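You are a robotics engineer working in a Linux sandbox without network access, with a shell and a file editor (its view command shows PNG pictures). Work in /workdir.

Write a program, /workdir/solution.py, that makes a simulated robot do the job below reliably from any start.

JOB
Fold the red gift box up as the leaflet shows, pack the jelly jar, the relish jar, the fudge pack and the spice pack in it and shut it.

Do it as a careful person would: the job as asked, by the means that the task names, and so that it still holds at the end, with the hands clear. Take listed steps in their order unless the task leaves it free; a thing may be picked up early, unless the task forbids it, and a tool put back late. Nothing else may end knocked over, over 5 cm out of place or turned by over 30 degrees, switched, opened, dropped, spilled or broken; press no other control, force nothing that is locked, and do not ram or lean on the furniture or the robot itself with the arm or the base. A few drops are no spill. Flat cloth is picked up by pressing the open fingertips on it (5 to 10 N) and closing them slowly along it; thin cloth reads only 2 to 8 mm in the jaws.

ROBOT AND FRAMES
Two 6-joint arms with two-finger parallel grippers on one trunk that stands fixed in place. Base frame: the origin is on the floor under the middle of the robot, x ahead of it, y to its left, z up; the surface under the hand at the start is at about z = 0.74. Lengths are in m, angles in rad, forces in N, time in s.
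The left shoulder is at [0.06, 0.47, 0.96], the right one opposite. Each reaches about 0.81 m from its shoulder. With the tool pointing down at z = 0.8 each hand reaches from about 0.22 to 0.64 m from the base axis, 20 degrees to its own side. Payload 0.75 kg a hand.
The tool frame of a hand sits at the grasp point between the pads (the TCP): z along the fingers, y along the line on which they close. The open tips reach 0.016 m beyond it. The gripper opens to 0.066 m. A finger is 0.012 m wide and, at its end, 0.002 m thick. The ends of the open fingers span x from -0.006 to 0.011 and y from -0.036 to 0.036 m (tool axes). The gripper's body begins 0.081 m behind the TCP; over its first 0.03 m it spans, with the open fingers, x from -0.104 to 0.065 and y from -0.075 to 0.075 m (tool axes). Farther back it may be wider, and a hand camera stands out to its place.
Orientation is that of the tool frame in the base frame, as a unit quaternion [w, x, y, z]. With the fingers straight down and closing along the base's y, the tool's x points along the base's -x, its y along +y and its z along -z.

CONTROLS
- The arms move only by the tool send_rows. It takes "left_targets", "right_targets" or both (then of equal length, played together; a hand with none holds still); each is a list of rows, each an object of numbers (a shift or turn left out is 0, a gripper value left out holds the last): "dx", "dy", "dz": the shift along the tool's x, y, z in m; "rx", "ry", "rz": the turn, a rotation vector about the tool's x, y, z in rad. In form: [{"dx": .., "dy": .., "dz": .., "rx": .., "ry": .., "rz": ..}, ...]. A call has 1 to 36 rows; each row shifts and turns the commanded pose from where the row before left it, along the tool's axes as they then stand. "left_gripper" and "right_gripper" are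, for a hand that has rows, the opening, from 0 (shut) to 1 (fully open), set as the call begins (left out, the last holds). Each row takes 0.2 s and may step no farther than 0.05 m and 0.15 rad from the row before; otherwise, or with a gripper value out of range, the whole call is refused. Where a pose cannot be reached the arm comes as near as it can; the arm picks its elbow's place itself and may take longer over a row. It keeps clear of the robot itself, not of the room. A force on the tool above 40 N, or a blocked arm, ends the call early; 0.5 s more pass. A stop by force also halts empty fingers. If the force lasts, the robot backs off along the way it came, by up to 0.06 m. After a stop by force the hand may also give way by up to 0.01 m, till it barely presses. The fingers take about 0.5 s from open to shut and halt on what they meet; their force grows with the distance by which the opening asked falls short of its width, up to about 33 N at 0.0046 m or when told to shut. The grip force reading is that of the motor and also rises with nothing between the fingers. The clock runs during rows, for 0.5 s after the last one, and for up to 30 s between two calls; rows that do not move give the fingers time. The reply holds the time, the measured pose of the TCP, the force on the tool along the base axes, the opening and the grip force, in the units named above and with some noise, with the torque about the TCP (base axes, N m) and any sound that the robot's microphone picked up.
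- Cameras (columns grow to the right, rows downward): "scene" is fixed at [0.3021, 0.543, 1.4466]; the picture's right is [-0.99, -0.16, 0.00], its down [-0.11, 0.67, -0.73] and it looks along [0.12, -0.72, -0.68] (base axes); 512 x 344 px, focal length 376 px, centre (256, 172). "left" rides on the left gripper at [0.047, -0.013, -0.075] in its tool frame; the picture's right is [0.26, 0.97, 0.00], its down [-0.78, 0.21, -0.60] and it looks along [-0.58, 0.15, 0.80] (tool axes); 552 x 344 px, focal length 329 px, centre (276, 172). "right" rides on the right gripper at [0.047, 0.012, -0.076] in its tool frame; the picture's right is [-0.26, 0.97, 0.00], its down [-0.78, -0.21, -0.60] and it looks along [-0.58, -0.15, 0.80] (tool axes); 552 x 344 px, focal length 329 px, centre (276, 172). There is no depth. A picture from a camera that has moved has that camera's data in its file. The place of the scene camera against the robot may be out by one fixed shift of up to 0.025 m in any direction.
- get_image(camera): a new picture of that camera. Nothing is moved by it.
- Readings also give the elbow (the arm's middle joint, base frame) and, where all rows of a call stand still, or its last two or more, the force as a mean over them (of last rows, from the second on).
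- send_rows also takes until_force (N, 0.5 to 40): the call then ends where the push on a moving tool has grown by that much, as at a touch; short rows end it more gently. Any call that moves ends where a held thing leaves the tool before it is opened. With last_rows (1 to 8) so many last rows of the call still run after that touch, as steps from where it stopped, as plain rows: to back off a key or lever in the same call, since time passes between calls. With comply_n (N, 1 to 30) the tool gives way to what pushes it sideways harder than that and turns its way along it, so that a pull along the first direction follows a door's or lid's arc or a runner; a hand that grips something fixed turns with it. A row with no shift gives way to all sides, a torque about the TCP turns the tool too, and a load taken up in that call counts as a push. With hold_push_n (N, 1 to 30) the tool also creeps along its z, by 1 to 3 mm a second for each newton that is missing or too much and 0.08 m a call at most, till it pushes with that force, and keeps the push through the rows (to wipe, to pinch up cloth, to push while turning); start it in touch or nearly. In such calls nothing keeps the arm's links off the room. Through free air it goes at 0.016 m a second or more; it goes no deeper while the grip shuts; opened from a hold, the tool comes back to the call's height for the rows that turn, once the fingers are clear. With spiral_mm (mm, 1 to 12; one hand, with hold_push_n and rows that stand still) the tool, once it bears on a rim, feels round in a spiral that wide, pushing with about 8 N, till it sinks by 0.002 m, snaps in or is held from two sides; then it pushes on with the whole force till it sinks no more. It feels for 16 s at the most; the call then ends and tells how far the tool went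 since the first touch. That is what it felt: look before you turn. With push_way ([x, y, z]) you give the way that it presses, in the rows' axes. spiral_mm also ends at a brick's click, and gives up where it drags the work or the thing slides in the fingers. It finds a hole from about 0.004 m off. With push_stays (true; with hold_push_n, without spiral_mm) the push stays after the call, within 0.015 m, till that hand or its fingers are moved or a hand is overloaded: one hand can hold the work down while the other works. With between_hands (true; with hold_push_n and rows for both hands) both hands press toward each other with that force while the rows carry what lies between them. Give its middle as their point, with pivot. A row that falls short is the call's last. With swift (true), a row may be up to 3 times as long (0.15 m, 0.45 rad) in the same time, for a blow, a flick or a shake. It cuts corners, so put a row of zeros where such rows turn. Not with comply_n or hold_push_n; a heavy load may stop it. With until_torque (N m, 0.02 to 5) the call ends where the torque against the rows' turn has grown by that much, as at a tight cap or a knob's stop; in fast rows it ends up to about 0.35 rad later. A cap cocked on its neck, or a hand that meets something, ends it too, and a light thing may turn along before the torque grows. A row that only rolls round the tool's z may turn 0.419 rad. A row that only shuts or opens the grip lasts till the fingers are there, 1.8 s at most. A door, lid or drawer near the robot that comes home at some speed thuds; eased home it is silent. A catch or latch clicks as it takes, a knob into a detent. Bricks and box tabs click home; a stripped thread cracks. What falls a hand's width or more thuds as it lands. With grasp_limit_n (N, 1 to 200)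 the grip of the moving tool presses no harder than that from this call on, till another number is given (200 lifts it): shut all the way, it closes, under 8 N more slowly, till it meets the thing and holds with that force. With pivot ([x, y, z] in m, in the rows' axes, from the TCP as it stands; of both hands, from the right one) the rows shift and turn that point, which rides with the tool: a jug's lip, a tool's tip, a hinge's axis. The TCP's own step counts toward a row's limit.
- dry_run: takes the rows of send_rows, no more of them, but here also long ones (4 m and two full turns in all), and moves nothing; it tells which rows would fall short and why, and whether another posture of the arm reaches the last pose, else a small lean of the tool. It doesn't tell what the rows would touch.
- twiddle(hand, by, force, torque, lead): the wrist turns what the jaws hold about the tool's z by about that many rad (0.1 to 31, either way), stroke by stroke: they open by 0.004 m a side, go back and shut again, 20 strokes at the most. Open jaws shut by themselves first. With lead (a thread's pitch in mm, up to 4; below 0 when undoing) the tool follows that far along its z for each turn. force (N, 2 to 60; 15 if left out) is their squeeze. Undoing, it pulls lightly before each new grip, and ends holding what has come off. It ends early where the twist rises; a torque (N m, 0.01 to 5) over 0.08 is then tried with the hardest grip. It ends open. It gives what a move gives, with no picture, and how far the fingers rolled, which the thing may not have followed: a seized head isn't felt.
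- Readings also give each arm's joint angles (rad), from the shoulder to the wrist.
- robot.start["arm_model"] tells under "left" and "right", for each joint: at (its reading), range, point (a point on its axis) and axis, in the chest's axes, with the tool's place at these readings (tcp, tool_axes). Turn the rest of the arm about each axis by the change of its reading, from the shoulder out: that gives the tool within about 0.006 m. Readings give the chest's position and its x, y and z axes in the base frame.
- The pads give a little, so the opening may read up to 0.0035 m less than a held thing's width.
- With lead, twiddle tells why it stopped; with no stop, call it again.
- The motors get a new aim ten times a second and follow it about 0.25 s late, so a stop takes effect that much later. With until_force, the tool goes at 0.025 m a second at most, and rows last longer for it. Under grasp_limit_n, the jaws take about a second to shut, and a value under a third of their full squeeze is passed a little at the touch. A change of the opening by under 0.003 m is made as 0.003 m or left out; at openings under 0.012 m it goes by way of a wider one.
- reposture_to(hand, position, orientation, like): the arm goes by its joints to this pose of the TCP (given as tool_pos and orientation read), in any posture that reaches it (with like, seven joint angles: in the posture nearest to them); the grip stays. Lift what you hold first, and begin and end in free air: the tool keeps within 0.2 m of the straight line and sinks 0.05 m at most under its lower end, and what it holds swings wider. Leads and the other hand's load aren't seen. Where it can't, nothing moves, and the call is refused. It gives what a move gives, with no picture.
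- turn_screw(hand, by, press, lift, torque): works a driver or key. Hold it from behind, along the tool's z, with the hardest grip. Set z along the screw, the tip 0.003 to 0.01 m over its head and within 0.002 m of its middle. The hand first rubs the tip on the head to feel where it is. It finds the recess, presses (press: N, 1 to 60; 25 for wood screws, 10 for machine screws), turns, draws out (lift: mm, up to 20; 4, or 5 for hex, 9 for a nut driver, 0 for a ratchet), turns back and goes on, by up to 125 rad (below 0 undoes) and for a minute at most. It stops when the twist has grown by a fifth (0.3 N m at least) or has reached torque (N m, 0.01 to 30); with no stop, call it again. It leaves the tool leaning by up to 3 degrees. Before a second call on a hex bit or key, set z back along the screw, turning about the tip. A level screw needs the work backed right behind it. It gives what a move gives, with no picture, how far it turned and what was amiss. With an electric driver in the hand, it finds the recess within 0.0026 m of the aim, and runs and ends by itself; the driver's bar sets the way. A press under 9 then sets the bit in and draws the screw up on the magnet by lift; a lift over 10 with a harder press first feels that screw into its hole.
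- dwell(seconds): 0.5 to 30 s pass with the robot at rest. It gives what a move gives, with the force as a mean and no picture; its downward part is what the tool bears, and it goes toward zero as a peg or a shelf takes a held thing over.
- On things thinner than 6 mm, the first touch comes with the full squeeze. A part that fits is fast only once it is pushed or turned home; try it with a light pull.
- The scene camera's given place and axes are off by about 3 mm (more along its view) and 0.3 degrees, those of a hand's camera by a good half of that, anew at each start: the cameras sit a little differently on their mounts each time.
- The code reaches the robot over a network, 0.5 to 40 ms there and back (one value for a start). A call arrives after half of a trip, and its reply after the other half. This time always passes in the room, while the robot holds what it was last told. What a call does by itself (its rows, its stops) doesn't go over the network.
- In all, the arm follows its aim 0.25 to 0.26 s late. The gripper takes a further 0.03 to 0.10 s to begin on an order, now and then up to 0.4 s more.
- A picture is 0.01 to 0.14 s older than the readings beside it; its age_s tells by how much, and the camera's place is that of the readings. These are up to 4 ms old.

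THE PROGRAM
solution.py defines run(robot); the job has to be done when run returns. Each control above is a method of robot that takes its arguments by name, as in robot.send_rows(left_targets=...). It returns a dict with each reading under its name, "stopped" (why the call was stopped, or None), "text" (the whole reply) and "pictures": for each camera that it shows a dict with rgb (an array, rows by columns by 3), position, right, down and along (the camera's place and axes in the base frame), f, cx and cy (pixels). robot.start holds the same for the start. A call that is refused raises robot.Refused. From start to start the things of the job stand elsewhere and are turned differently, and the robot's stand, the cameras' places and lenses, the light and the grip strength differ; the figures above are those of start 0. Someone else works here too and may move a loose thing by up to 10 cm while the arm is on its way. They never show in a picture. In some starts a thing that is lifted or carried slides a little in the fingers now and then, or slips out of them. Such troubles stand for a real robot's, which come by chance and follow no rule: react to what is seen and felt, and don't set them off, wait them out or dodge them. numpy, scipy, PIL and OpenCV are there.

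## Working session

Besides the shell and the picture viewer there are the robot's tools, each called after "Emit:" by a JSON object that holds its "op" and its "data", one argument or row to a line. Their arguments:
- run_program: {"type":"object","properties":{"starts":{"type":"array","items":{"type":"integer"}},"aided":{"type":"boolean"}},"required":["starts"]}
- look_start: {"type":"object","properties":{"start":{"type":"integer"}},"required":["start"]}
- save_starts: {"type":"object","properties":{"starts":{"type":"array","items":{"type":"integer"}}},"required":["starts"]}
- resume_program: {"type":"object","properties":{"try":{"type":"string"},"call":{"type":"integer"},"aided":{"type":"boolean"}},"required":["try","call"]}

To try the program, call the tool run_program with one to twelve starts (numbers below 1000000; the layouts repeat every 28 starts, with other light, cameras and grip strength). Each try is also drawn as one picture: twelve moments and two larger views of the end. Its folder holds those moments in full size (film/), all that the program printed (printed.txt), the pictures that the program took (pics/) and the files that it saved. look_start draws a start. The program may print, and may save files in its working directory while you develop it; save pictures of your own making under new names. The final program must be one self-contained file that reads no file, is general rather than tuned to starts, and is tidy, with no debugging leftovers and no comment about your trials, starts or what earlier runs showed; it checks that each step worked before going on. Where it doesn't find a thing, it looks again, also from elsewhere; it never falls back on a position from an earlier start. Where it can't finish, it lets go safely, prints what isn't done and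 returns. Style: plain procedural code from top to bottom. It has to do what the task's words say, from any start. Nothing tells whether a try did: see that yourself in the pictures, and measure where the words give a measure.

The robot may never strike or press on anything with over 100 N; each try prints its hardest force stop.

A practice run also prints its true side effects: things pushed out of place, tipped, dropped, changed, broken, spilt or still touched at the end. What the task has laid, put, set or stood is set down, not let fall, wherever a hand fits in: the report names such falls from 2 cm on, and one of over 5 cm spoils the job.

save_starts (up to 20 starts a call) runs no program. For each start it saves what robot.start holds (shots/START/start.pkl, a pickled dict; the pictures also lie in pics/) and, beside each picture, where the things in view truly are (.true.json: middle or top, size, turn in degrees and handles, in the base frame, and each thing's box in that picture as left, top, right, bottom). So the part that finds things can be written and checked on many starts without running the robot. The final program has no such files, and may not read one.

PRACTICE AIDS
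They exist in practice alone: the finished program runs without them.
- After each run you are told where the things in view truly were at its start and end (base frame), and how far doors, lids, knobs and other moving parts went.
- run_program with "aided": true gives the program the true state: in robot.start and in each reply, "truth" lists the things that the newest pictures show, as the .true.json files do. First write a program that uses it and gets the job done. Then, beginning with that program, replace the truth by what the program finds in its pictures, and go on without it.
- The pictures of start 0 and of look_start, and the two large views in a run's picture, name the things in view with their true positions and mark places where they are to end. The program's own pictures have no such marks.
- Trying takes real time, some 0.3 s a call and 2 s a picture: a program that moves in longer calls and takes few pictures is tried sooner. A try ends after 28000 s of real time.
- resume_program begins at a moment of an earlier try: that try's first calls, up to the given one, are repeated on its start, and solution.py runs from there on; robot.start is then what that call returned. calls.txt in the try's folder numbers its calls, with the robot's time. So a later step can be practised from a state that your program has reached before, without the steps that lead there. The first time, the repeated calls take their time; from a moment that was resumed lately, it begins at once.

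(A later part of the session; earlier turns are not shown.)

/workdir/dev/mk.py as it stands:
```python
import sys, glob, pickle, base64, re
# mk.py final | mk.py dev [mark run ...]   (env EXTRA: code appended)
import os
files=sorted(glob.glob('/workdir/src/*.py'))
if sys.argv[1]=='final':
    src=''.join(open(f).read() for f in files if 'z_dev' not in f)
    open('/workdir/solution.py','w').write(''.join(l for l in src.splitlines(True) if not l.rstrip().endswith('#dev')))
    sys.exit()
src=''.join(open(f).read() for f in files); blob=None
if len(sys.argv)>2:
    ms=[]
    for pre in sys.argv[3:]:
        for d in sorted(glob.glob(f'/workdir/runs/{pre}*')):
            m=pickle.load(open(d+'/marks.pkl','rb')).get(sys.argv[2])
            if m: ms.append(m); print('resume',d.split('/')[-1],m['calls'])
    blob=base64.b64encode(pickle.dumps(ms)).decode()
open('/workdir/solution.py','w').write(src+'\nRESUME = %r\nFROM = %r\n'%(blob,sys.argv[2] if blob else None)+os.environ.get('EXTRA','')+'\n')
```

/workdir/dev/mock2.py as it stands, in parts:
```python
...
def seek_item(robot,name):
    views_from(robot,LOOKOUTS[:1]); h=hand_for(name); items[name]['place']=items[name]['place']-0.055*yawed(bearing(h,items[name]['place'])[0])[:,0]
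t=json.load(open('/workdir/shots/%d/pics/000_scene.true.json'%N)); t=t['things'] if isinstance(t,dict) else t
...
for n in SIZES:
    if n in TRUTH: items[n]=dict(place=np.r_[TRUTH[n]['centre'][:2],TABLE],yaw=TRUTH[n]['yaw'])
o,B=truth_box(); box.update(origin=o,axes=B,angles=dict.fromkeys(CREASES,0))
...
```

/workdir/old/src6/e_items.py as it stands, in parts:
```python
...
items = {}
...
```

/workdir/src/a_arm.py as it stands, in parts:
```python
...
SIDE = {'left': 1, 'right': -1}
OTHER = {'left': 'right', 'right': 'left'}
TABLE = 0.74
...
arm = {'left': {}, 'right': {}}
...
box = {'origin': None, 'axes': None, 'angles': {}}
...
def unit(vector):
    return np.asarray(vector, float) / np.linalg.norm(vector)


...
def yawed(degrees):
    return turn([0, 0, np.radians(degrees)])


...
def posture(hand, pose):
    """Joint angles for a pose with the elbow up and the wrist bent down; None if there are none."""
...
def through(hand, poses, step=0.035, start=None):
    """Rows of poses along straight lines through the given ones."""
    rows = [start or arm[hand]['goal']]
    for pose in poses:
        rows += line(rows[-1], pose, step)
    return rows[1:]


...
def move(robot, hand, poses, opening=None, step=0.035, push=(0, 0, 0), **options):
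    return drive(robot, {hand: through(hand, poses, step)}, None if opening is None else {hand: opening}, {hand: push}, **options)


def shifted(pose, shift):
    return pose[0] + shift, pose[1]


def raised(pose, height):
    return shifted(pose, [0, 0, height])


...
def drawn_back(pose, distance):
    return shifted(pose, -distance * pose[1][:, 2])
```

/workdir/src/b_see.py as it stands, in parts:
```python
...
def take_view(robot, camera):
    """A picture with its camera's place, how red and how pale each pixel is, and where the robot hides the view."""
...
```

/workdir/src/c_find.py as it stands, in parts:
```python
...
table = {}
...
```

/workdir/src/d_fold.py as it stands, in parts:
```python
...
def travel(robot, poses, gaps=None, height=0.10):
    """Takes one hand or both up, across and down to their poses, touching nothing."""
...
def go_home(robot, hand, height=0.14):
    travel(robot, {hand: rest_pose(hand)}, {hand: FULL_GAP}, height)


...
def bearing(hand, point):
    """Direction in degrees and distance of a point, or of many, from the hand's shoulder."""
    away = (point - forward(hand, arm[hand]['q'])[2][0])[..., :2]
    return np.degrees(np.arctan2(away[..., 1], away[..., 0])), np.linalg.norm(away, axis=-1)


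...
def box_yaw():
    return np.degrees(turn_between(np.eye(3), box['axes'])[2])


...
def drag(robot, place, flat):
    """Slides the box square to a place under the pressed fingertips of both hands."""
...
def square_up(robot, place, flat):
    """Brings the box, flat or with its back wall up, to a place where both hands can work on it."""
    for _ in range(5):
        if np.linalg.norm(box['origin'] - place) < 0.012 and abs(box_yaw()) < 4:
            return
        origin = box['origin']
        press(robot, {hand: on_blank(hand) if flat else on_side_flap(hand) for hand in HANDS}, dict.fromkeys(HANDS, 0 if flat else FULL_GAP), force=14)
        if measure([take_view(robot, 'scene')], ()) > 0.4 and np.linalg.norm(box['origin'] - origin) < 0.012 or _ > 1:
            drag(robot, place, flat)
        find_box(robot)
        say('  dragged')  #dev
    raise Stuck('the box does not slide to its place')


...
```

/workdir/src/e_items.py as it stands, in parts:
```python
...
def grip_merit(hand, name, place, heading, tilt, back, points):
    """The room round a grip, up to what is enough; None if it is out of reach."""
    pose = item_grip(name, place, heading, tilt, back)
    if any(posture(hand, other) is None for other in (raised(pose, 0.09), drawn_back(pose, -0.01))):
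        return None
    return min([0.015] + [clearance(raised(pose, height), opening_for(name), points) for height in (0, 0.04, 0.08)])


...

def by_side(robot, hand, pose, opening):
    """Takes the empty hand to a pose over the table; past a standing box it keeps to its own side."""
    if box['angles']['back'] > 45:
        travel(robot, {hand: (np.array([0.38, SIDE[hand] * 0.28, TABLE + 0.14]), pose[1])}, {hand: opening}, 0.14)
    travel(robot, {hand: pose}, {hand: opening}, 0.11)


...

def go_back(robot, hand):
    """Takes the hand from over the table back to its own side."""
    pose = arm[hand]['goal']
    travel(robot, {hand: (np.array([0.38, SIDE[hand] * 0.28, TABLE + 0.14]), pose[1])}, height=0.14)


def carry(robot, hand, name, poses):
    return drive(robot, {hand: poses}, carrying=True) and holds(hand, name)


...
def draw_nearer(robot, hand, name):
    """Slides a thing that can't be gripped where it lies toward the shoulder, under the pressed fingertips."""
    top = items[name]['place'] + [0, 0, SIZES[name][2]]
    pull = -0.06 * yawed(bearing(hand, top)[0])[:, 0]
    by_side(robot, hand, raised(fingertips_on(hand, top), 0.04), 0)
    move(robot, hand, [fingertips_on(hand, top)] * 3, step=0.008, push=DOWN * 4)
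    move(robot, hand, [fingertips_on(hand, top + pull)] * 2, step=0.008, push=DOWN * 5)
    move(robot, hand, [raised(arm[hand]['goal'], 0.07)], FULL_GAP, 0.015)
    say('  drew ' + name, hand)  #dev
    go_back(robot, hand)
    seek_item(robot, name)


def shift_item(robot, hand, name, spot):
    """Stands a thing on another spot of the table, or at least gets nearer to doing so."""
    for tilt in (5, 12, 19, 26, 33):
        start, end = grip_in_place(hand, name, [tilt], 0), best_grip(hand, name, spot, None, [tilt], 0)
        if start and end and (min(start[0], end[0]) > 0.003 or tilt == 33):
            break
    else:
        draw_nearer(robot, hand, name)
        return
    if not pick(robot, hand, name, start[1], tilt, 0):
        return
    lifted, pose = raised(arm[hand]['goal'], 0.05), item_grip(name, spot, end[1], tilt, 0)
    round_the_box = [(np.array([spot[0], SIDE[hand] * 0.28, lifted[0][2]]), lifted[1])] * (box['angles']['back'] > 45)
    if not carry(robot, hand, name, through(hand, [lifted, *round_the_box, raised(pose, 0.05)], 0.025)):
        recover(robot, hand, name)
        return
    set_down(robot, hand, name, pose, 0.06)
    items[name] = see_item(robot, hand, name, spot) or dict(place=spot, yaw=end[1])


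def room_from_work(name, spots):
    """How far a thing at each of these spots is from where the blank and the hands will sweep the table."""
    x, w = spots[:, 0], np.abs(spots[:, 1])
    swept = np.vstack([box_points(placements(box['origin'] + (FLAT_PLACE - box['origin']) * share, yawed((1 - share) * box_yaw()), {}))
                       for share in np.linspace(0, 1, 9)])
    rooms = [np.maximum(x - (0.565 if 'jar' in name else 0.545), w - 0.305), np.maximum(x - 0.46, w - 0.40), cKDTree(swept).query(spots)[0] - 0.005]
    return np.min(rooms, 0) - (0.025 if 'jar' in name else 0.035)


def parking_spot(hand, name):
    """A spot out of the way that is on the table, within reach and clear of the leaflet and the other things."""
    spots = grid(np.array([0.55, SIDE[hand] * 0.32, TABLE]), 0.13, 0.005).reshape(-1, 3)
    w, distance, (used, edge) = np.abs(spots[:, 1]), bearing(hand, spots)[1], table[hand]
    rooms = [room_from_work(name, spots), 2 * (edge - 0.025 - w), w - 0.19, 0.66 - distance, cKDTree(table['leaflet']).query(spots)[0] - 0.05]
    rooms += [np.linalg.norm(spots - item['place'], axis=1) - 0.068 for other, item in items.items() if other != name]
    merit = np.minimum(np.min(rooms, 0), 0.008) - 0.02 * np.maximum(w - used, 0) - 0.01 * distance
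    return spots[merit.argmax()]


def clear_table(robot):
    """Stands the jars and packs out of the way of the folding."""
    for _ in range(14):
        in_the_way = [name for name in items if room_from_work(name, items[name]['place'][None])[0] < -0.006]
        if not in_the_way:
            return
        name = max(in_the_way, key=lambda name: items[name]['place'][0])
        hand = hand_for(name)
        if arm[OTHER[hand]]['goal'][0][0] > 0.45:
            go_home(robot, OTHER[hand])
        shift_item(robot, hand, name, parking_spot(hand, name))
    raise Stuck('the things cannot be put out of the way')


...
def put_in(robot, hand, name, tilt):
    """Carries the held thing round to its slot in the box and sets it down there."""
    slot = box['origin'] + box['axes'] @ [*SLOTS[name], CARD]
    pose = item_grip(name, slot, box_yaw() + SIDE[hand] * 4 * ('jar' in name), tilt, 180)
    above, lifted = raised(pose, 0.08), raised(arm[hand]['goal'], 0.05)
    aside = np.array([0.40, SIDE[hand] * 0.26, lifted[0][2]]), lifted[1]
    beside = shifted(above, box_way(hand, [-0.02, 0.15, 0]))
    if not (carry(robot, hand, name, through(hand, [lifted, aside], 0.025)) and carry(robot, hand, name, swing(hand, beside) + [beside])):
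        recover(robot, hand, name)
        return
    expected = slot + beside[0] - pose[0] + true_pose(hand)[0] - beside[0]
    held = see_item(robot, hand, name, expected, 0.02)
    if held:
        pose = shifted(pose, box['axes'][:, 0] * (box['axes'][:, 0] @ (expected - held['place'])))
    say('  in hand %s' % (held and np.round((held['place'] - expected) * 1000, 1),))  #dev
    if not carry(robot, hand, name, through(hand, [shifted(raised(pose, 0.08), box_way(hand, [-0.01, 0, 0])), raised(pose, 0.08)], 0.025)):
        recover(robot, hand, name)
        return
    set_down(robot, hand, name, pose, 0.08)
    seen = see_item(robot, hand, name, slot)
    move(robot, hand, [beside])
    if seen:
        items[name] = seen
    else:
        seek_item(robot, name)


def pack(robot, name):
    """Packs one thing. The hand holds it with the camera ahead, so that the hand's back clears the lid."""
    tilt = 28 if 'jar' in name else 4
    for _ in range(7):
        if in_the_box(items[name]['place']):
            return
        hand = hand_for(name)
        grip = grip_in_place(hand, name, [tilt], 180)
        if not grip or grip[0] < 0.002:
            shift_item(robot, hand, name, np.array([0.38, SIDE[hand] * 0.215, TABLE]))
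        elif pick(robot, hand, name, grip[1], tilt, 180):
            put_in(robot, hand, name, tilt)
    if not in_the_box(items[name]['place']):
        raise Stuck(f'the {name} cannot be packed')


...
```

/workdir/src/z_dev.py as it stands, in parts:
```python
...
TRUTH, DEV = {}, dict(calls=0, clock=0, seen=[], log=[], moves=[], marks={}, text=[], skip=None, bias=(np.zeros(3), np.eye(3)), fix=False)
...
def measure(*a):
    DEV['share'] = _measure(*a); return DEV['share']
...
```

```bash
cd /workdir; (for i in $(seq 0 27); do echo $i; done) | xargs -P2 -I{} sh -c 'python3 dev/mock2.py {} items > /tmp/mock_{}.txt 2>&1'; for i in $(seq 0 27); do grep -v -e "floor" -e "held/jj 4" -e "held/rj 4" -e "==" -e took /tmp/mock_$i.txt | cut -c1-200; echo "   takes $(grep -c took /tmp/mock_$i.txt) $(tail -1 /tmp/mock_$i.txt)"; done
```

```text
start 0 [ 0.337 -0.051] -15 jel 0.53 0.17 rel 0.53 -0.33 fud 0.66 0.15 spi 0.62 -0.32
parked jel 0.60 0.23 181 rel 0.53 -0.33 94 fud 0.66 0.15 -149 spi 0.62 -0.32 56
   ? shift_item>draw_nearer>by_side>travel 11 rows l rail/lw 2@5
   ? pack>shift_item>draw_nearer 8 rows l f+/fp 0@5; l f-/fp 0@5
   ? pack>shift_item>draw_nearer 9 rows l f+/fp 0@0; l f-/fp 0@0
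99s   drew fudge pack ('left',)
   ? pack>shift_item>pick 7 rows l lim1/ 9@5
   ? pack>shift_item>pick 5 rows l lim1/ 9@0
   ? pack>shift_item>carry 19 rows l cam/lw 0@4; l rail/lw 0@6
   takes 6 192s == end
start 1 [0.314 0.014] 24 jel 0.64 0.19 rel 0.42 -0.27 fud 0.39 0.32 spi 0.58 -0.09
   ? clear_table>shift_item>pick 7 rows r lim1/ 9@5
   ? clear_table>shift_item>pick 5 rows r lim1/ 9@0
parked jel 0.64 0.19 97 rel 0.50 -0.34 172 fud 0.51 0.35 190 spi 0.59 -0.27 176
   ? pack>pick>by_side>travel 9 rows l rail/lw 5@4
   ? pack>put_in>carry 13 rows l rail/lw 0@5
   takes 7 181s == end
start 2 [ 0.343 -0.144] -22 jel 0.47 0.10 rel 0.43 -0.34 fud 0.41 0.25 spi 0.67 -0.34
   ? clear_table>shift_item>pick 5 rows r held/rw 0@0
parked jel 0.60 0.25 183 rel 0.56 -0.36 168 fud 0.51 0.35 190 spi 0.67 -0.34 107
   ? pack>shift_item>draw_nearer 8 rows r f+/sp 0@5; r f-/sp 0@5
   ? pack>shift_item>draw_nearer 9 rows r f+/sp 0@0; r f-/sp 0@0
166s   drew spice pack ('right',)
   takes 7 201s == end
start 3 [ 0.305 -0.045] -6 jel 0.42 0.24 rel 0.46 -0.27 fud 0.57 0.19 spi 0.55 -0.25
parked jel 0.50 0.34 188 rel 0.50 -0.34 172 fud 0.59 0.24 182 spi 0.59 -0.27 176
   takes 8 191s == end
start 4 [ 0.252 -0.02 ] -30 jel 0.39 0.26 rel 0.52 -0.30 fud 0.55 0.02 spi 0.58 -0.19
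   ? clear_table>shift_item>pick 7 rows l lim1/ 8@5
   ? clear_table>shift_item>pick 5 rows l lim1/ 8@0
parked jel 0.50 0.34 188 rel 0.50 -0.34 172 fud 0.59 0.26 183 spi 0.58 -0.19 -73
   ? pack>pick 7 rows r lim1/ 8@5
   ? pack>pick 5 rows r lim1/ 8@0
   takes 7 187s == end
start 5 [ 0.246 -0.046] 2 jel 0.42 0.18 rel 0.37 -0.32 fud 0.49 0.31 spi 0.45 -0.26
parked jel 0.60 0.31 188 rel 0.60 -0.32 171 fud 0.51 0.35 190 spi 0.51 -0.35 170
   takes 8 196s == end
start 6 [0.261 0.029] 6 jel 0.41 0.22 rel 0.39 -0.23 fud 0.58 0.22 spi 0.48 -0.18
   ? clear_table>shift_item>set_down 5 rows l lim1/ 9@3
   ? clear_table>shift_item>set_down 3 rows l lim1/ 9@0
   ? clear_table>shift_item>set_down 5 rows r lim1/ 9@2
   ? clear_table>shift_item>set_down 3 rows r lim1/ 9@0
parked jel 0.66 0.23 184 rel 0.67 -0.24 196 fud 0.58 0.22 -32 spi 0.59 -0.23 179
STUCK the left hand cannot reach [0.38 0.28 0.88]
   takes 5 128s == end
start 7 [0.279 0.069] -21 jel 0.49 0.24 rel 0.52 -0.28 fud 0.50 0.31 spi 0.31 -0.25
parked jel 0.60 0.31 188 rel 0.60 -0.28 175 fud 0.51 0.35 190 spi 0.51 -0.35 170
   takes 8 193s == end
start 8 [0.313 0.049] -3 jel 0.41 0.37 rel 0.42 -0.15 fud 0.49 0.26 spi 0.54 -0.16
   ? clear_table>shift_item>set_down 5 rows r lim1/ 9@2
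   ? clear_table>shift_item>set_down 3 rows r lim1/ 9@0
parked jel 0.58 0.35 192 rel 0.67 -0.24 196 fud 0.51 0.36 192 spi 0.59 -0.23 179
   takes 8 203s == end
start 9 [ 0.284 -0.11 ] 10 jel 0.45 0.12 rel 0.45 -0.35 fud 0.60 0.10 spi 0.56 -0.35
   ? clear_table>shift_item>set_down 5 rows l lim1/ 9@2
   ? clear_table>shift_item>set_down 3 rows l lim1/ 9@0
parked jel 0.67 0.24 164 rel 0.50 -0.40 165 fud 0.59 0.23 181 spi 0.56 -0.35 168
   takes 7 181s == end
start 10 [0.3   0.078] -24 jel 0.44 0.34 rel 0.64 -0.10 fud 0.50 0.23 spi 0.38 -0.21
parked jel 0.60 0.34 191 rel 0.64 -0.10 -114 fud 0.52 0.35 190 spi 0.59 -0.23 179
   ? shift_item>pick>by_side>travel 10 rows r f+/rw 0@4; r rail/rw 2@6
   ? pack>shift_item>carry 21 rows r rail/rw 0@4; r f+/rw 3@7; r q5/ 1@17; r JUMP/ -154@18; r lim4/ 3@17
   ? pack>pick>by_side>travel 29 rows r UNREACHABLE/ -120@26; r lim4/ 3@23
   ? pack>pick>by_side>travel 12 rows r JUMP/ -74@6; r UNREACHABLE/ -424@9; r lim6/ 3@6
   ? pack>pick 7 rows r UNREACHABLE/ -382@0; r lim6/ 3@0
   ? pack>pick 5 rows r UNREACHABLE/ -286@0; r lim6/ 3@0
   ? pack>put_in>carry 6 rows r UNREACHABLE/ -417@5; r lim6/ 3@0
   ? pack>put_in>carry 19 rows r JUMP/ -81@2; r q5/ 11@2; r lim4/ 3@14; r UNREACHABLE/ -164@17
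   ? pack>put_in>carry 8 rows r UNREACHABLE/ -164@0; r lim4/ 3@0
   ? pack>put_in>set_down 5 rows r UNREACHABLE/ -163@4; r lim4/ 3@0
   ? pack>put_in>set_down 5 rows r UNREACHABLE/ -164@0; r lim4/ 3@0
   ? pack>put_in>set_down 3 rows r UNREACHABLE/ -164@0; r lim4/ 3@0
   ? pack>put_in>set_down 6 rows r UNREACHABLE/ -163@0; r lim4/ 3@0
   ? pack>put_in 5 rows r UNREACHABLE/ -164@4; r lim4/ 3@0
   ? pack_all>find_box>views_from>travel 2 rows r UNREACHABLE/ -161@0; r lim4/ 3@0
   ? pack_all>find_box>views_from>travel 25 rows r lim6/ 3@21; r UNREACHABLE/ -42@22; r lim4/ 3@22
   ? pack_all>find_box>views_from>travel 22 rows r JUMP/ -60@10; r lim4/ 3@19; r UNREACHABLE/ -26@19
   ? pack>pick>by_side>travel 34 rows r UNREACHABLE/ -593@33; r lim6/ 3@21; r lim4/ 3@31
   ? pack>pick>by_side>travel 32 rows r JUMP/ -143@0; r UNREACHABLE/ -41@28; r lim4/ 3@27
   ? pack>pick 7 rows r UNREACHABLE/ -41@0; r lim4/ 3@0
   ? pack>pick 5 rows r UNREACHABLE/ -41@0; r lim4/ 3@0
   ? pack>put_in>carry 11 rows r UNREACHABLE/ -42@8; r lim4/ 3@0
   ? pack>put_in>carry 19 rows r JUMP/ -52@5; r UNREACHABLE/ -501@18; r lim6/ 3@10; r lim4/ 3@17
   ? pack>put_in>carry 8 rows r UNREACHABLE/ -494@0; r lim4/ 3@0
   ? pack>put_in>set_down 5 rows r UNREACHABLE/ -466@0; r lim4/ 3@0
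   ? pack>put_in>set_down 6 rows r UNREACHABLE/ -467@5; r lim4/ 3@0
   ? pack>put_in 5 rows r UNREACHABLE/ -501@4; r lim4/ 3@0
   ? pack_all>find_box>views_from>travel 2 rows r UNREACHABLE/ -506@1; r lim4/ 3@0
   ? pack_all>find_box>views_from>travel 21 rows r JUMP/ -48@10; r lim4/ 3@18; r UNREACHABLE/ -26@18
   takes 8 211s == end
start 11 [ 0.33 -0.08] -22 rel 0.51 -0.31 fud 0.64 0.13 spi 0.68 -0.35
   ? clear_table>shift_item>pick 5 rows r held/rw 4@0
parked rel 0.50 -0.35 171 fud 0.64 0.13 13 spi 0.68 -0.35 160
Traceback (most recent call last):
  File "/workdir/dev/mock2.py", line 95, in <module>
    M['stage']=1; pack_all(robot); M['stage']=0
                  ~~~~~~~~^^^^^^^
  File "<string>", line 1504, in pack_all
  File "<string>", line 1708, in <lambda>
  File "<string>", line 1490, in pack
KeyError: 'jelly jar'
   takes 1 KeyError: 'jelly jar'
start 12 [0.328 0.074] -13 jel 0.48 0.25 rel 0.47 -0.14 fud 0.50 0.34 spi 0.59 -0.14
parked jel 0.58 0.34 191 rel 0.60 -0.23 179 fud 0.50 0.34 127 spi 0.59 -0.14 -69
   ? shift_item>draw_nearer>by_side>travel 10 rows r rail/rw 0@6
   ? pack>shift_item>draw_nearer 8 rows r rail/rw 0@0; r f+/sp 0@5; r f-/sp 0@5
   ? pack>shift_item>draw_nearer 9 rows r rail/rw 0@0; r f+/sp 0@0; r f-/sp 0@0
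   ? pack>shift_item>draw_nearer 5 rows r f+/rw 0@0; r rail/rw 0@0
154s   drew spice pack ('right',)
   ? shift_item>draw_nearer>go_back>travel 2 rows r f+/rw 0@0
   ? pack>put_in>carry 10 rows r cam/rw 0@4
   takes 6 194s == end
start 13 [0.273 0.051] -6 jel 0.53 0.21 rel 0.55 -0.20 fud 0.49 0.30 spi 0.36 -0.27
parked jel 0.60 0.29 187 rel 0.60 -0.27 176 fud 0.51 0.35 190 spi 0.64 -0.20 220
   ? pack>pick>by_side>travel 8 rows r lim6/ 8@5
   ? pack>pick 7 rows r lim6/ 10@0
   ? pack>put_in>carry 11 rows r lim6/ 10@2
   takes 9 217s == end
start 14 [ 0.356 -0.006] -27 jel 0.37 0.24 rel 0.63 -0.27 fud 0.58 0.27 spi 0.36 -0.26
parked jel 0.50 0.34 188 rel 0.63 -0.27 -30 fud 0.58 0.27 -2 spi 0.51 -0.35 170
   takes 6 164s == end
start 15 [ 0.276 -0.062] 7 jel 0.53 0.24 rel 0.43 -0.24 fud 0.59 0.14 spi 0.40 -0.33
parked jel 0.60 0.23 181 rel 0.50 -0.34 172 fud 0.59 0.14 97 spi 0.59 -0.33 170
   ? pack>shift_item>pick 7 rows l lim1/ 10@5
   ? pack>shift_item>pick 5 rows l lim1/ 10@0
   ? pack>shift_item>carry 25 rows l rail/lw 0@3
   takes 8 196s == end
start 16 [ 0.316 -0.018] 9 jel 0.48 0.25 rel 0.47 -0.23 fud 0.57 0.22 spi 0.56 -0.19
   ? clear_table>shift_item>set_down 5 rows r lim1/ 9@2
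   ? clear_table>shift_item>set_down 3 rows r lim1/ 9@0
parked jel 0.50 0.34 188 rel 0.67 -0.24 196 fud 0.59 0.25 182 spi 0.59 -0.23 179
   takes 8 198s == end
start 17 [ 0.278 -0.03 ] 10 jel 0.55 0.22 rel 0.48 -0.20 fud 0.40 0.18 spi 0.61 -0.25
parked jel 0.60 0.23 181 rel 0.50 -0.34 172 fud 0.51 0.35 190 spi 0.61 -0.25 -178
   takes 7 178s == end
start 18 [ 0.3   -0.069] -8 jel 0.58 0.15 rel 0.41 -0.35 fud 0.57 0.25 spi 0.57 -0.25
   ? clear_table>shift_item>set_down 3 rows l lim1/ 10@2
   ? clear_table>shift_item>set_down 5 rows l lim1/ 8@2
   ? clear_table>shift_item>set_down 3 rows l lim1/ 8@0
parked jel 0.62 0.20 179 rel 0.50 -0.35 170 fud 0.59 0.27 164 spi 0.57 -0.25 33
STUCK the right hand cannot reach [ 0.38 -0.28  0.88]
   takes 6 160s == end
start 19 [0.293 0.061] 14 jel 0.45 0.37 rel 0.58 -0.14 fud 0.62 0.23 spi 0.58 -0.22
parked jel 0.50 0.37 192 rel 0.66 -0.23 177 fud 0.62 0.23 90 spi 0.58 -0.22 177
   ? pack>shift_item>draw_nearer 8 rows l f+/fp 0@5; l f-/fp 0@5
   ? pack>shift_item>draw_nearer 9 rows l f+/fp 0@0; l f-/fp 0@0
116s   drew fudge pack ('left',)
   ? pack>put_in>carry 10 rows l block/lw 0@5
   takes 6 179s == end
start 20 [0.293 0.033] -27 jel 0.37 0.30 rel 0.58 -0.22 fud 0.50 0.35 spi 0.40 -0.24
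parked jel 0.58 0.35 191 rel 0.60 -0.24 178 fud 0.50 0.35 53 spi 0.51 -0.35 170
   takes 7 177s == end
start 21 [0.279 0.031] -15 jel 0.48 0.21 rel 0.55 -0.20 fud 0.54 0.30 spi 0.64 -0.25
parked jel 0.60 0.30 188 rel 0.50 -0.34 172 fud 0.51 0.35 190 spi 0.64 -0.25 87
   ? pack>shift_item>draw_nearer 8 rows r f+/sp 0@5; r f-/sp 0@5
   ? pack>shift_item>draw_nearer 9 rows r f+/sp 0@0; r f-/sp 0@0
156s   drew spice pack ('right',)
   ? pack>put_in>carry 11 rows r block/rw 5@6
   takes 7 190s == end
start 22 [ 0.334 -0.049] -26 jel 0.30 0.18 rel 0.38 -0.35 fud 0.54 0.18 spi 0.49 -0.36
   ? clear_table>shift_item>set_down 5 rows l lim1/ 9@2
   ? clear_table>shift_item>set_down 3 rows l lim1/ 9@0
parked jel 0.67 0.24 164 rel 0.57 -0.36 167 fud 0.59 0.23 181 spi 0.49 -0.36 -172
   takes 7 188s == end
start 23 [0.33  0.036] -27 jel 0.44 0.28 rel 0.64 -0.19 fud 0.58 0.14 spi 0.56 -0.26
parked jel 0.60 0.28 185 rel 0.64 -0.19 -137 fud 0.58 0.14 107 spi 0.59 -0.26 177
   ? pack>pick>by_side>travel 9 rows r lim6/ 6@6
   ? pack>pick 7 rows r lim6/ 6@0
   ? pack>pick 5 rows r lim6/ 8@0
   ? pack>put_in>carry 13 rows r lim6/ 6@2
   ? shift_item>pick>by_side>travel 10 rows l rail/lw 4@8
   ? pack>shift_item>pick 7 rows l rail/lw 4@0; l lim1/ 8@5
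   ? pack>shift_item>pick 5 rows l lim1/ 8@0; l rail/lw 4@0
   ? pack>shift_item>carry 22 rows l rail/lw 0@3
   takes 7 188s == end
start 24 [0.293 0.028] -6 jel 0.49 0.31 rel 0.30 -0.24 fud 0.54 0.20 spi 0.66 -0.14
parked jel 0.50 0.34 188 rel 0.60 -0.23 179 fud 0.59 0.31 188 spi 0.66 -0.14 -61
   ? shift_item>draw_nearer>by_side>travel 11 rows r rail/rw 1@5
   ? pack>shift_item>draw_nearer 8 rows r f+/sp 0@5; r f-/sp 0@5
   ? pack>shift_item>draw_nearer 9 rows r f+/sp 0@0; r f-/sp 0@0; r rail/rw 2@7
   ? pack>shift_item>draw_nearer 5 rows r rail/rw 2@0
157s   drew spice pack ('right',)
   ? pack>shift_item>draw_nearer 8 rows r f+/sp 0@5; r f-/sp 0@5
   ? pack>shift_item>draw_nearer 9 rows r rail/rw 0@0; r f+/sp 0@0; r f-/sp 0@0
   ? pack>shift_item>draw_nearer 5 rows r rail/rw 0@0
172s   drew spice pack ('right',)
   takes 7 211s == end
start 25 [ 0.295 -0.053] 18 jel 0.43 0.18 rel 0.60 -0.20 fud 0.54 0.19 spi 0.37 -0.34
   ? clear_table>shift_item>set_down 5 rows l lim1/ 9@2
   ? clear_table>shift_item>set_down 3 rows l lim1/ 9@0
parked jel 0.67 0.24 164 rel 0.60 -0.20 -109 fud 0.59 0.23 181 spi 0.51 -0.35 170
   ? pack>pick>by_side>travel 8 rows r lim6/ 7@5
   ? pack>pick 7 rows r lim6/ 8@0
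   ? pack>pick 5 rows r lim6/ 10@0
   ? pack>put_in>carry 12 rows r lim6/ 8@2
   takes 7 182s == end
start 26 [0.29 0.01] -4 jel 0.46 0.30 rel 0.59 -0.23 fud 0.53 0.21 spi 0.39 -0.27
parked jel 0.50 0.34 188 rel 0.59 -0.23 155 fud 0.59 0.30 187 spi 0.51 -0.35 170
   ? pack>pick>by_side>travel 8 rows r lim6/ 8@5
   ? pack>pick 7 rows r lim6/ 10@0
   ? pack>put_in>carry 11 rows r lim6/ 10@2
   takes 7 175s == end
start 27 [0.254 0.014] -3 jel 0.47 0.19 rel 0.53 -0.29 fud 0.35 0.28 spi 0.45 -0.28
parked jel 0.60 0.28 185 rel 0.50 -0.34 172 fud 0.51 0.35 190 spi 0.59 -0.29 174
   takes 8 196s == end
```

```bash
cd /workdir; python3 - <<'EOF'
p='/workdir/src/e_items.py'; s=open(p).read()
def rep(a,b):
    global s
    assert s.count(a)==1,(s.count(a),a); s=s.replace(a,b)
rep("""    if any(posture(hand, other) is None for other in (raised(pose, 0.09), drawn_back(pose, -0.01))):
        return None
""","""    for q in (posture(hand, raised(pose, 0.09)), posture(hand, drawn_back(pose, -0.01))):
        if q is None or q[5] < 0.25 or abs(q[6]) > 2.85:
            return None
""")
rep('''def by_side(robot, hand, pose, opening):
    """Takes the empty hand to a pose over the table; past a standing box it keeps to its own side."""
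    if box['angles']['back'] > 45:
        travel(robot, {hand: (np.array([0.38, SIDE[hand] * 0.28, TABLE + 0.14]), pose[1])}, {hand: opening}, 0.14)
    travel(robot, {hand: pose}, {hand: opening}, 0.11)
''','''def wide_of_box(hand, pose):
    """The pose, moved out so far that the hand can pass the lid and its wings if they stand."""
    return shifted(pose, [-0.01, SIDE[hand] * max(0, 0.27 - SIDE[hand] * pose[0][1]) * (box['angles']['back'] > 45), 0])


def reach_over(robot, hand, pose, opening):
    """Takes the empty hand to a pose over the table."""
    if arm[OTHER[hand]]['goal'][0][0] > 0.45:
        go_back(robot, OTHER[hand])
    travel(robot, {hand: wide_of_box(hand, raised(pose, 0.02))}, {hand: opening}, 0.10)
    move(robot, hand, [pose] * 2)


def go_back(robot, hand):
    travel(robot, {hand: wide_of_box(hand, raised(arm[hand]['goal'], 0.01))})
    go_home(robot, hand, 0.11)
''')
rep('''def go_back(robot, hand):
    """Takes the hand from over the table back to its own side."""
    pose = arm[hand]['goal']
    travel(robot, {hand: (np.array([0.38, SIDE[hand] * 0.28, TABLE + 0.14]), pose[1])}, height=0.14)


''','')
s=s.replace('by_side(','reach_over(')
rep("""    pull = -0.06 * yawed(bearing(hand, top)[0])[:, 0]
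""","""    pull = 0.06 * unit([0.3, SIDE[hand] * table[hand][0], top[2]] - top)
""")
rep("""where it lies toward the shoulder, under""","""where it lies nearer, under""")
rep("""    round_the_box = [(np.array([spot[0], SIDE[hand] * 0.28, lifted[0][2]]), lifted[1])] * (box['angles']['back'] > 45)
    if not carry(robot, hand, name, through(hand, [lifted, *round_the_box, raised(pose, 0.05)], 0.025)):""",
"""    if not carry(robot, hand, name, through(hand, [lifted, wide_of_box(hand, lifted), raised(pose, 0.05)], 0.025)):""")
rep('''    """How far a thing at each of these spots is from where the blank and the hands will sweep the table."""''',
'''    """How far a thing at each of these spots is from where the blank and the hands will sweep the table, and from behind the box."""''')
rep("""    rooms = [np.maximum(x - (0.565 if 'jar' in name else 0.545), w - 0.305), np.maximum(x - 0.46, w - 0.40), cKDTree(swept).query(spots)[0] - 0.005]
""","""    rooms = [np.maximum(x - (0.565 if 'jar' in name else 0.545), w - 0.305), np.maximum(x - 0.46, w - 0.40), w - 0.16,
             cKDTree(swept).query(spots)[0] - 0.005]
""")
rep("2 * (edge - 0.025 - w), w - 0.19, 0.66","2 * (edge - 0.025 - w), 0.66")
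rep("""        if arm[OTHER[hand]]['goal'][0][0] > 0.45:
            go_home(robot, OTHER[hand])
        shift_item""","""        shift_item""")
rep("through(hand, [lifted, aside], 0.025)","through(hand, [lifted, wide_of_box(hand, lifted), aside], 0.025)")
rep("np.array([0.38, SIDE[hand] * 0.215, TABLE])","np.array([0.42, SIDE[hand] * 0.225, TABLE])")
open(p,'w').write(s)
p='/workdir/src/d_fold.py'; s=open(p).read()
rep('''    for _ in range(5):
        if np.linalg.norm(box['origin'] - place) < 0.012 and abs(box_yaw()) < 4:
            return
        origin = box['origin']
''','''    for _ in range(6):
        if np.linalg.norm(box['origin'] - place) < 0.012 and abs(box_yaw()) < 4:
            return
        aimed_at = box['origin']
''')
rep('''        if measure([take_view(robot, 'scene')], ()) > 0.4 and np.linalg.norm(box['origin'] - origin) < 0.012 or _ > 1:
            drag(robot, place, flat)
''','''        if measure([take_view(robot, 'scene')], ()) > 0.3 and np.linalg.norm(box['origin'] - aimed_at) < 0.012:
            drag(robot, place, flat)
''')
open(p,'w').write(s)
p='/workdir/dev/mock2.py'; s=open(p).read()
rep("items[name]['place']-0.055*yawed(bearing(h,items[name]['place'])[0])[:,0]","items[name]['place']+0.055*unit([0.3,SIDE[h]*table[h][0],TABLE]-items[name]['place'])")
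rep("    if n in TRUTH: items[n]=dict(place=np.r_[TRUTH[n]['centre'][:2],TABLE],yaw=TRUTH[n]['yaw'])","    items[n]=dict(place=np.r_[TRUTH[n]['centre'][:2],TABLE],yaw=TRUTH[n]['yaw']) if n in TRUTH else dict(place=np.array([0.45,0.2,TABLE]),yaw=0)")
open(p,'w').write(s)
EOF
python3 dev/mk.py dev
cat > /tmp/all.sh <<'EOF'
cd /workdir; (for i in $(seq 0 27); do echo $i; done) | xargs -P2 -I{} sh -c 'python3 dev/mock2.py {} items > /tmp/mock_{}.txt 2>&1'; for i in $(seq 0 27); do grep -v -e "floor" -e "held/jj 4" -e "held/rj 4" -e "==" -e took -e "^start" -e "lim1/ [0-9]*@[0-9]*$" -e "draw_nearer . rows . f+/.p 0@.; . f-/.p 0@.$" /tmp/mock_$i.txt | cut -c1-170 | head -8 | sed "s/^parked/$i:/"; done; grep -c took /tmp/mock_?.txt /tmp/mock_??.txt | cut -d: -f2 | tr '\n' ' '
EOF
sh /tmp/all.sh
```

```text
12s   drew fudge pack ('left',)
0: jel 0.67 0.24 164 rel 0.53 -0.33 94 fud 0.59 0.23 201 spi 0.62 -0.32 56
1: jel 0.64 0.19 97 rel 0.50 -0.34 172 fud 0.51 0.35 190 spi 0.59 -0.27 176
   ? clear_table>shift_item>pick 5 rows r held/rw 0@0
2: jel 0.60 0.25 183 rel 0.56 -0.36 168 fud 0.51 0.35 190 spi 0.67 -0.34 107
169s   drew spice pack ('right',)
3: jel 0.50 0.34 188 rel 0.50 -0.34 172 fud 0.59 0.24 182 spi 0.59 -0.27 176
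4: jel 0.50 0.34 188 rel 0.50 -0.34 172 fud 0.59 0.26 183 spi 0.58 -0.19 -73
5: jel 0.60 0.31 188 rel 0.60 -0.32 171 fud 0.51 0.35 190 spi 0.51 -0.35 170
6: jel 0.66 0.23 184 rel 0.67 -0.24 196 fud 0.58 0.22 -32 spi 0.59 -0.23 179
7: jel 0.60 0.31 188 rel 0.60 -0.28 175 fud 0.51 0.35 190 spi 0.51 -0.35 170
8: jel 0.58 0.35 192 rel 0.67 -0.24 196 fud 0.51 0.36 192 spi 0.59 -0.23 179
9: jel 0.67 0.24 164 rel 0.50 -0.40 165 fud 0.59 0.23 181 spi 0.56 -0.35 168
10: jel 0.60 0.34 191 rel 0.60 -0.23 179 fud 0.52 0.35 190 spi 0.68 -0.24 175
   ? clear_table>shift_item>pick 5 rows r held/rw 4@0
11: jel 0.67 0.24 164 rel 0.50 -0.35 171 fud 0.59 0.23 181 spi 0.68 -0.35 160
12s   drew spice pack ('right',)
12: jel 0.58 0.34 191 rel 0.67 -0.24 196 fud 0.50 0.34 127 spi 0.59 -0.23 179
13: jel 0.60 0.29 187 rel 0.60 -0.27 176 fud 0.51 0.35 190 spi 0.65 -0.21 199
14: jel 0.50 0.34 188 rel 0.63 -0.27 -30 fud 0.58 0.27 -2 spi 0.51 -0.35 170
15: jel 0.50 0.34 188 rel 0.50 -0.34 172 fud 0.61 0.23 182 spi 0.59 -0.33 170
16: jel 0.50 0.34 188 rel 0.67 -0.24 196 fud 0.59 0.25 182 spi 0.59 -0.23 179
17: jel 0.60 0.23 181 rel 0.50 -0.34 172 fud 0.51 0.35 190 spi 0.61 -0.25 -178
18: jel 0.62 0.20 179 rel 0.50 -0.35 170 fud 0.59 0.27 144 spi 0.57 -0.25 33
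19: jel 0.50 0.37 192 rel 0.66 -0.23 177 fud 0.62 0.23 90 spi 0.58 -0.22 177
117s   drew fudge pack ('left',)
20: jel 0.58 0.35 191 rel 0.60 -0.24 178 fud 0.50 0.35 53 spi 0.51 -0.35 170
21: jel 0.60 0.30 188 rel 0.50 -0.34 172 fud 0.51 0.35 190 spi 0.64 -0.25 87
157s   drew spice pack ('right',)
22: jel 0.67 0.24 164 rel 0.57 -0.36 167 fud 0.59 0.23 181 spi 0.49 -0.36 -172
23: jel 0.50 0.34 188 rel 0.64 -0.19 -137 fud 0.59 0.28 185 spi 0.59 -0.26 177
11s   drew spice pack ('right',)
27s   drew spice pack ('right',)
24: jel 0.50 0.34 188 rel 0.67 -0.24 196 fud 0.59 0.31 188 spi 0.59 -0.23 179
25: jel 0.67 0.24 164 rel 0.60 -0.20 -109 fud 0.59 0.23 181 spi 0.51 -0.35 170
26: jel 0.50 0.34 188 rel 0.59 -0.23 155 fud 0.59 0.30 187 spi 0.51 -0.35 170
27: jel 0.60 0.28 185 rel 0.50 -0.34 172 fud 0.51 0.35 190 spi 0.59 -0.29 174
6 7 7 8 7 8 8 8 8 7 9 8 7 9 6 8 8 7 7 6 7 7 7 7 8 7 7 8 
```

```bash
cd /workdir; EXTRA="DEV['fix']=True" python3 dev/mk.py dev; tail -4 solution.py
```

```text
RESUME = None
FROM = None
DEV['fix']=True
```

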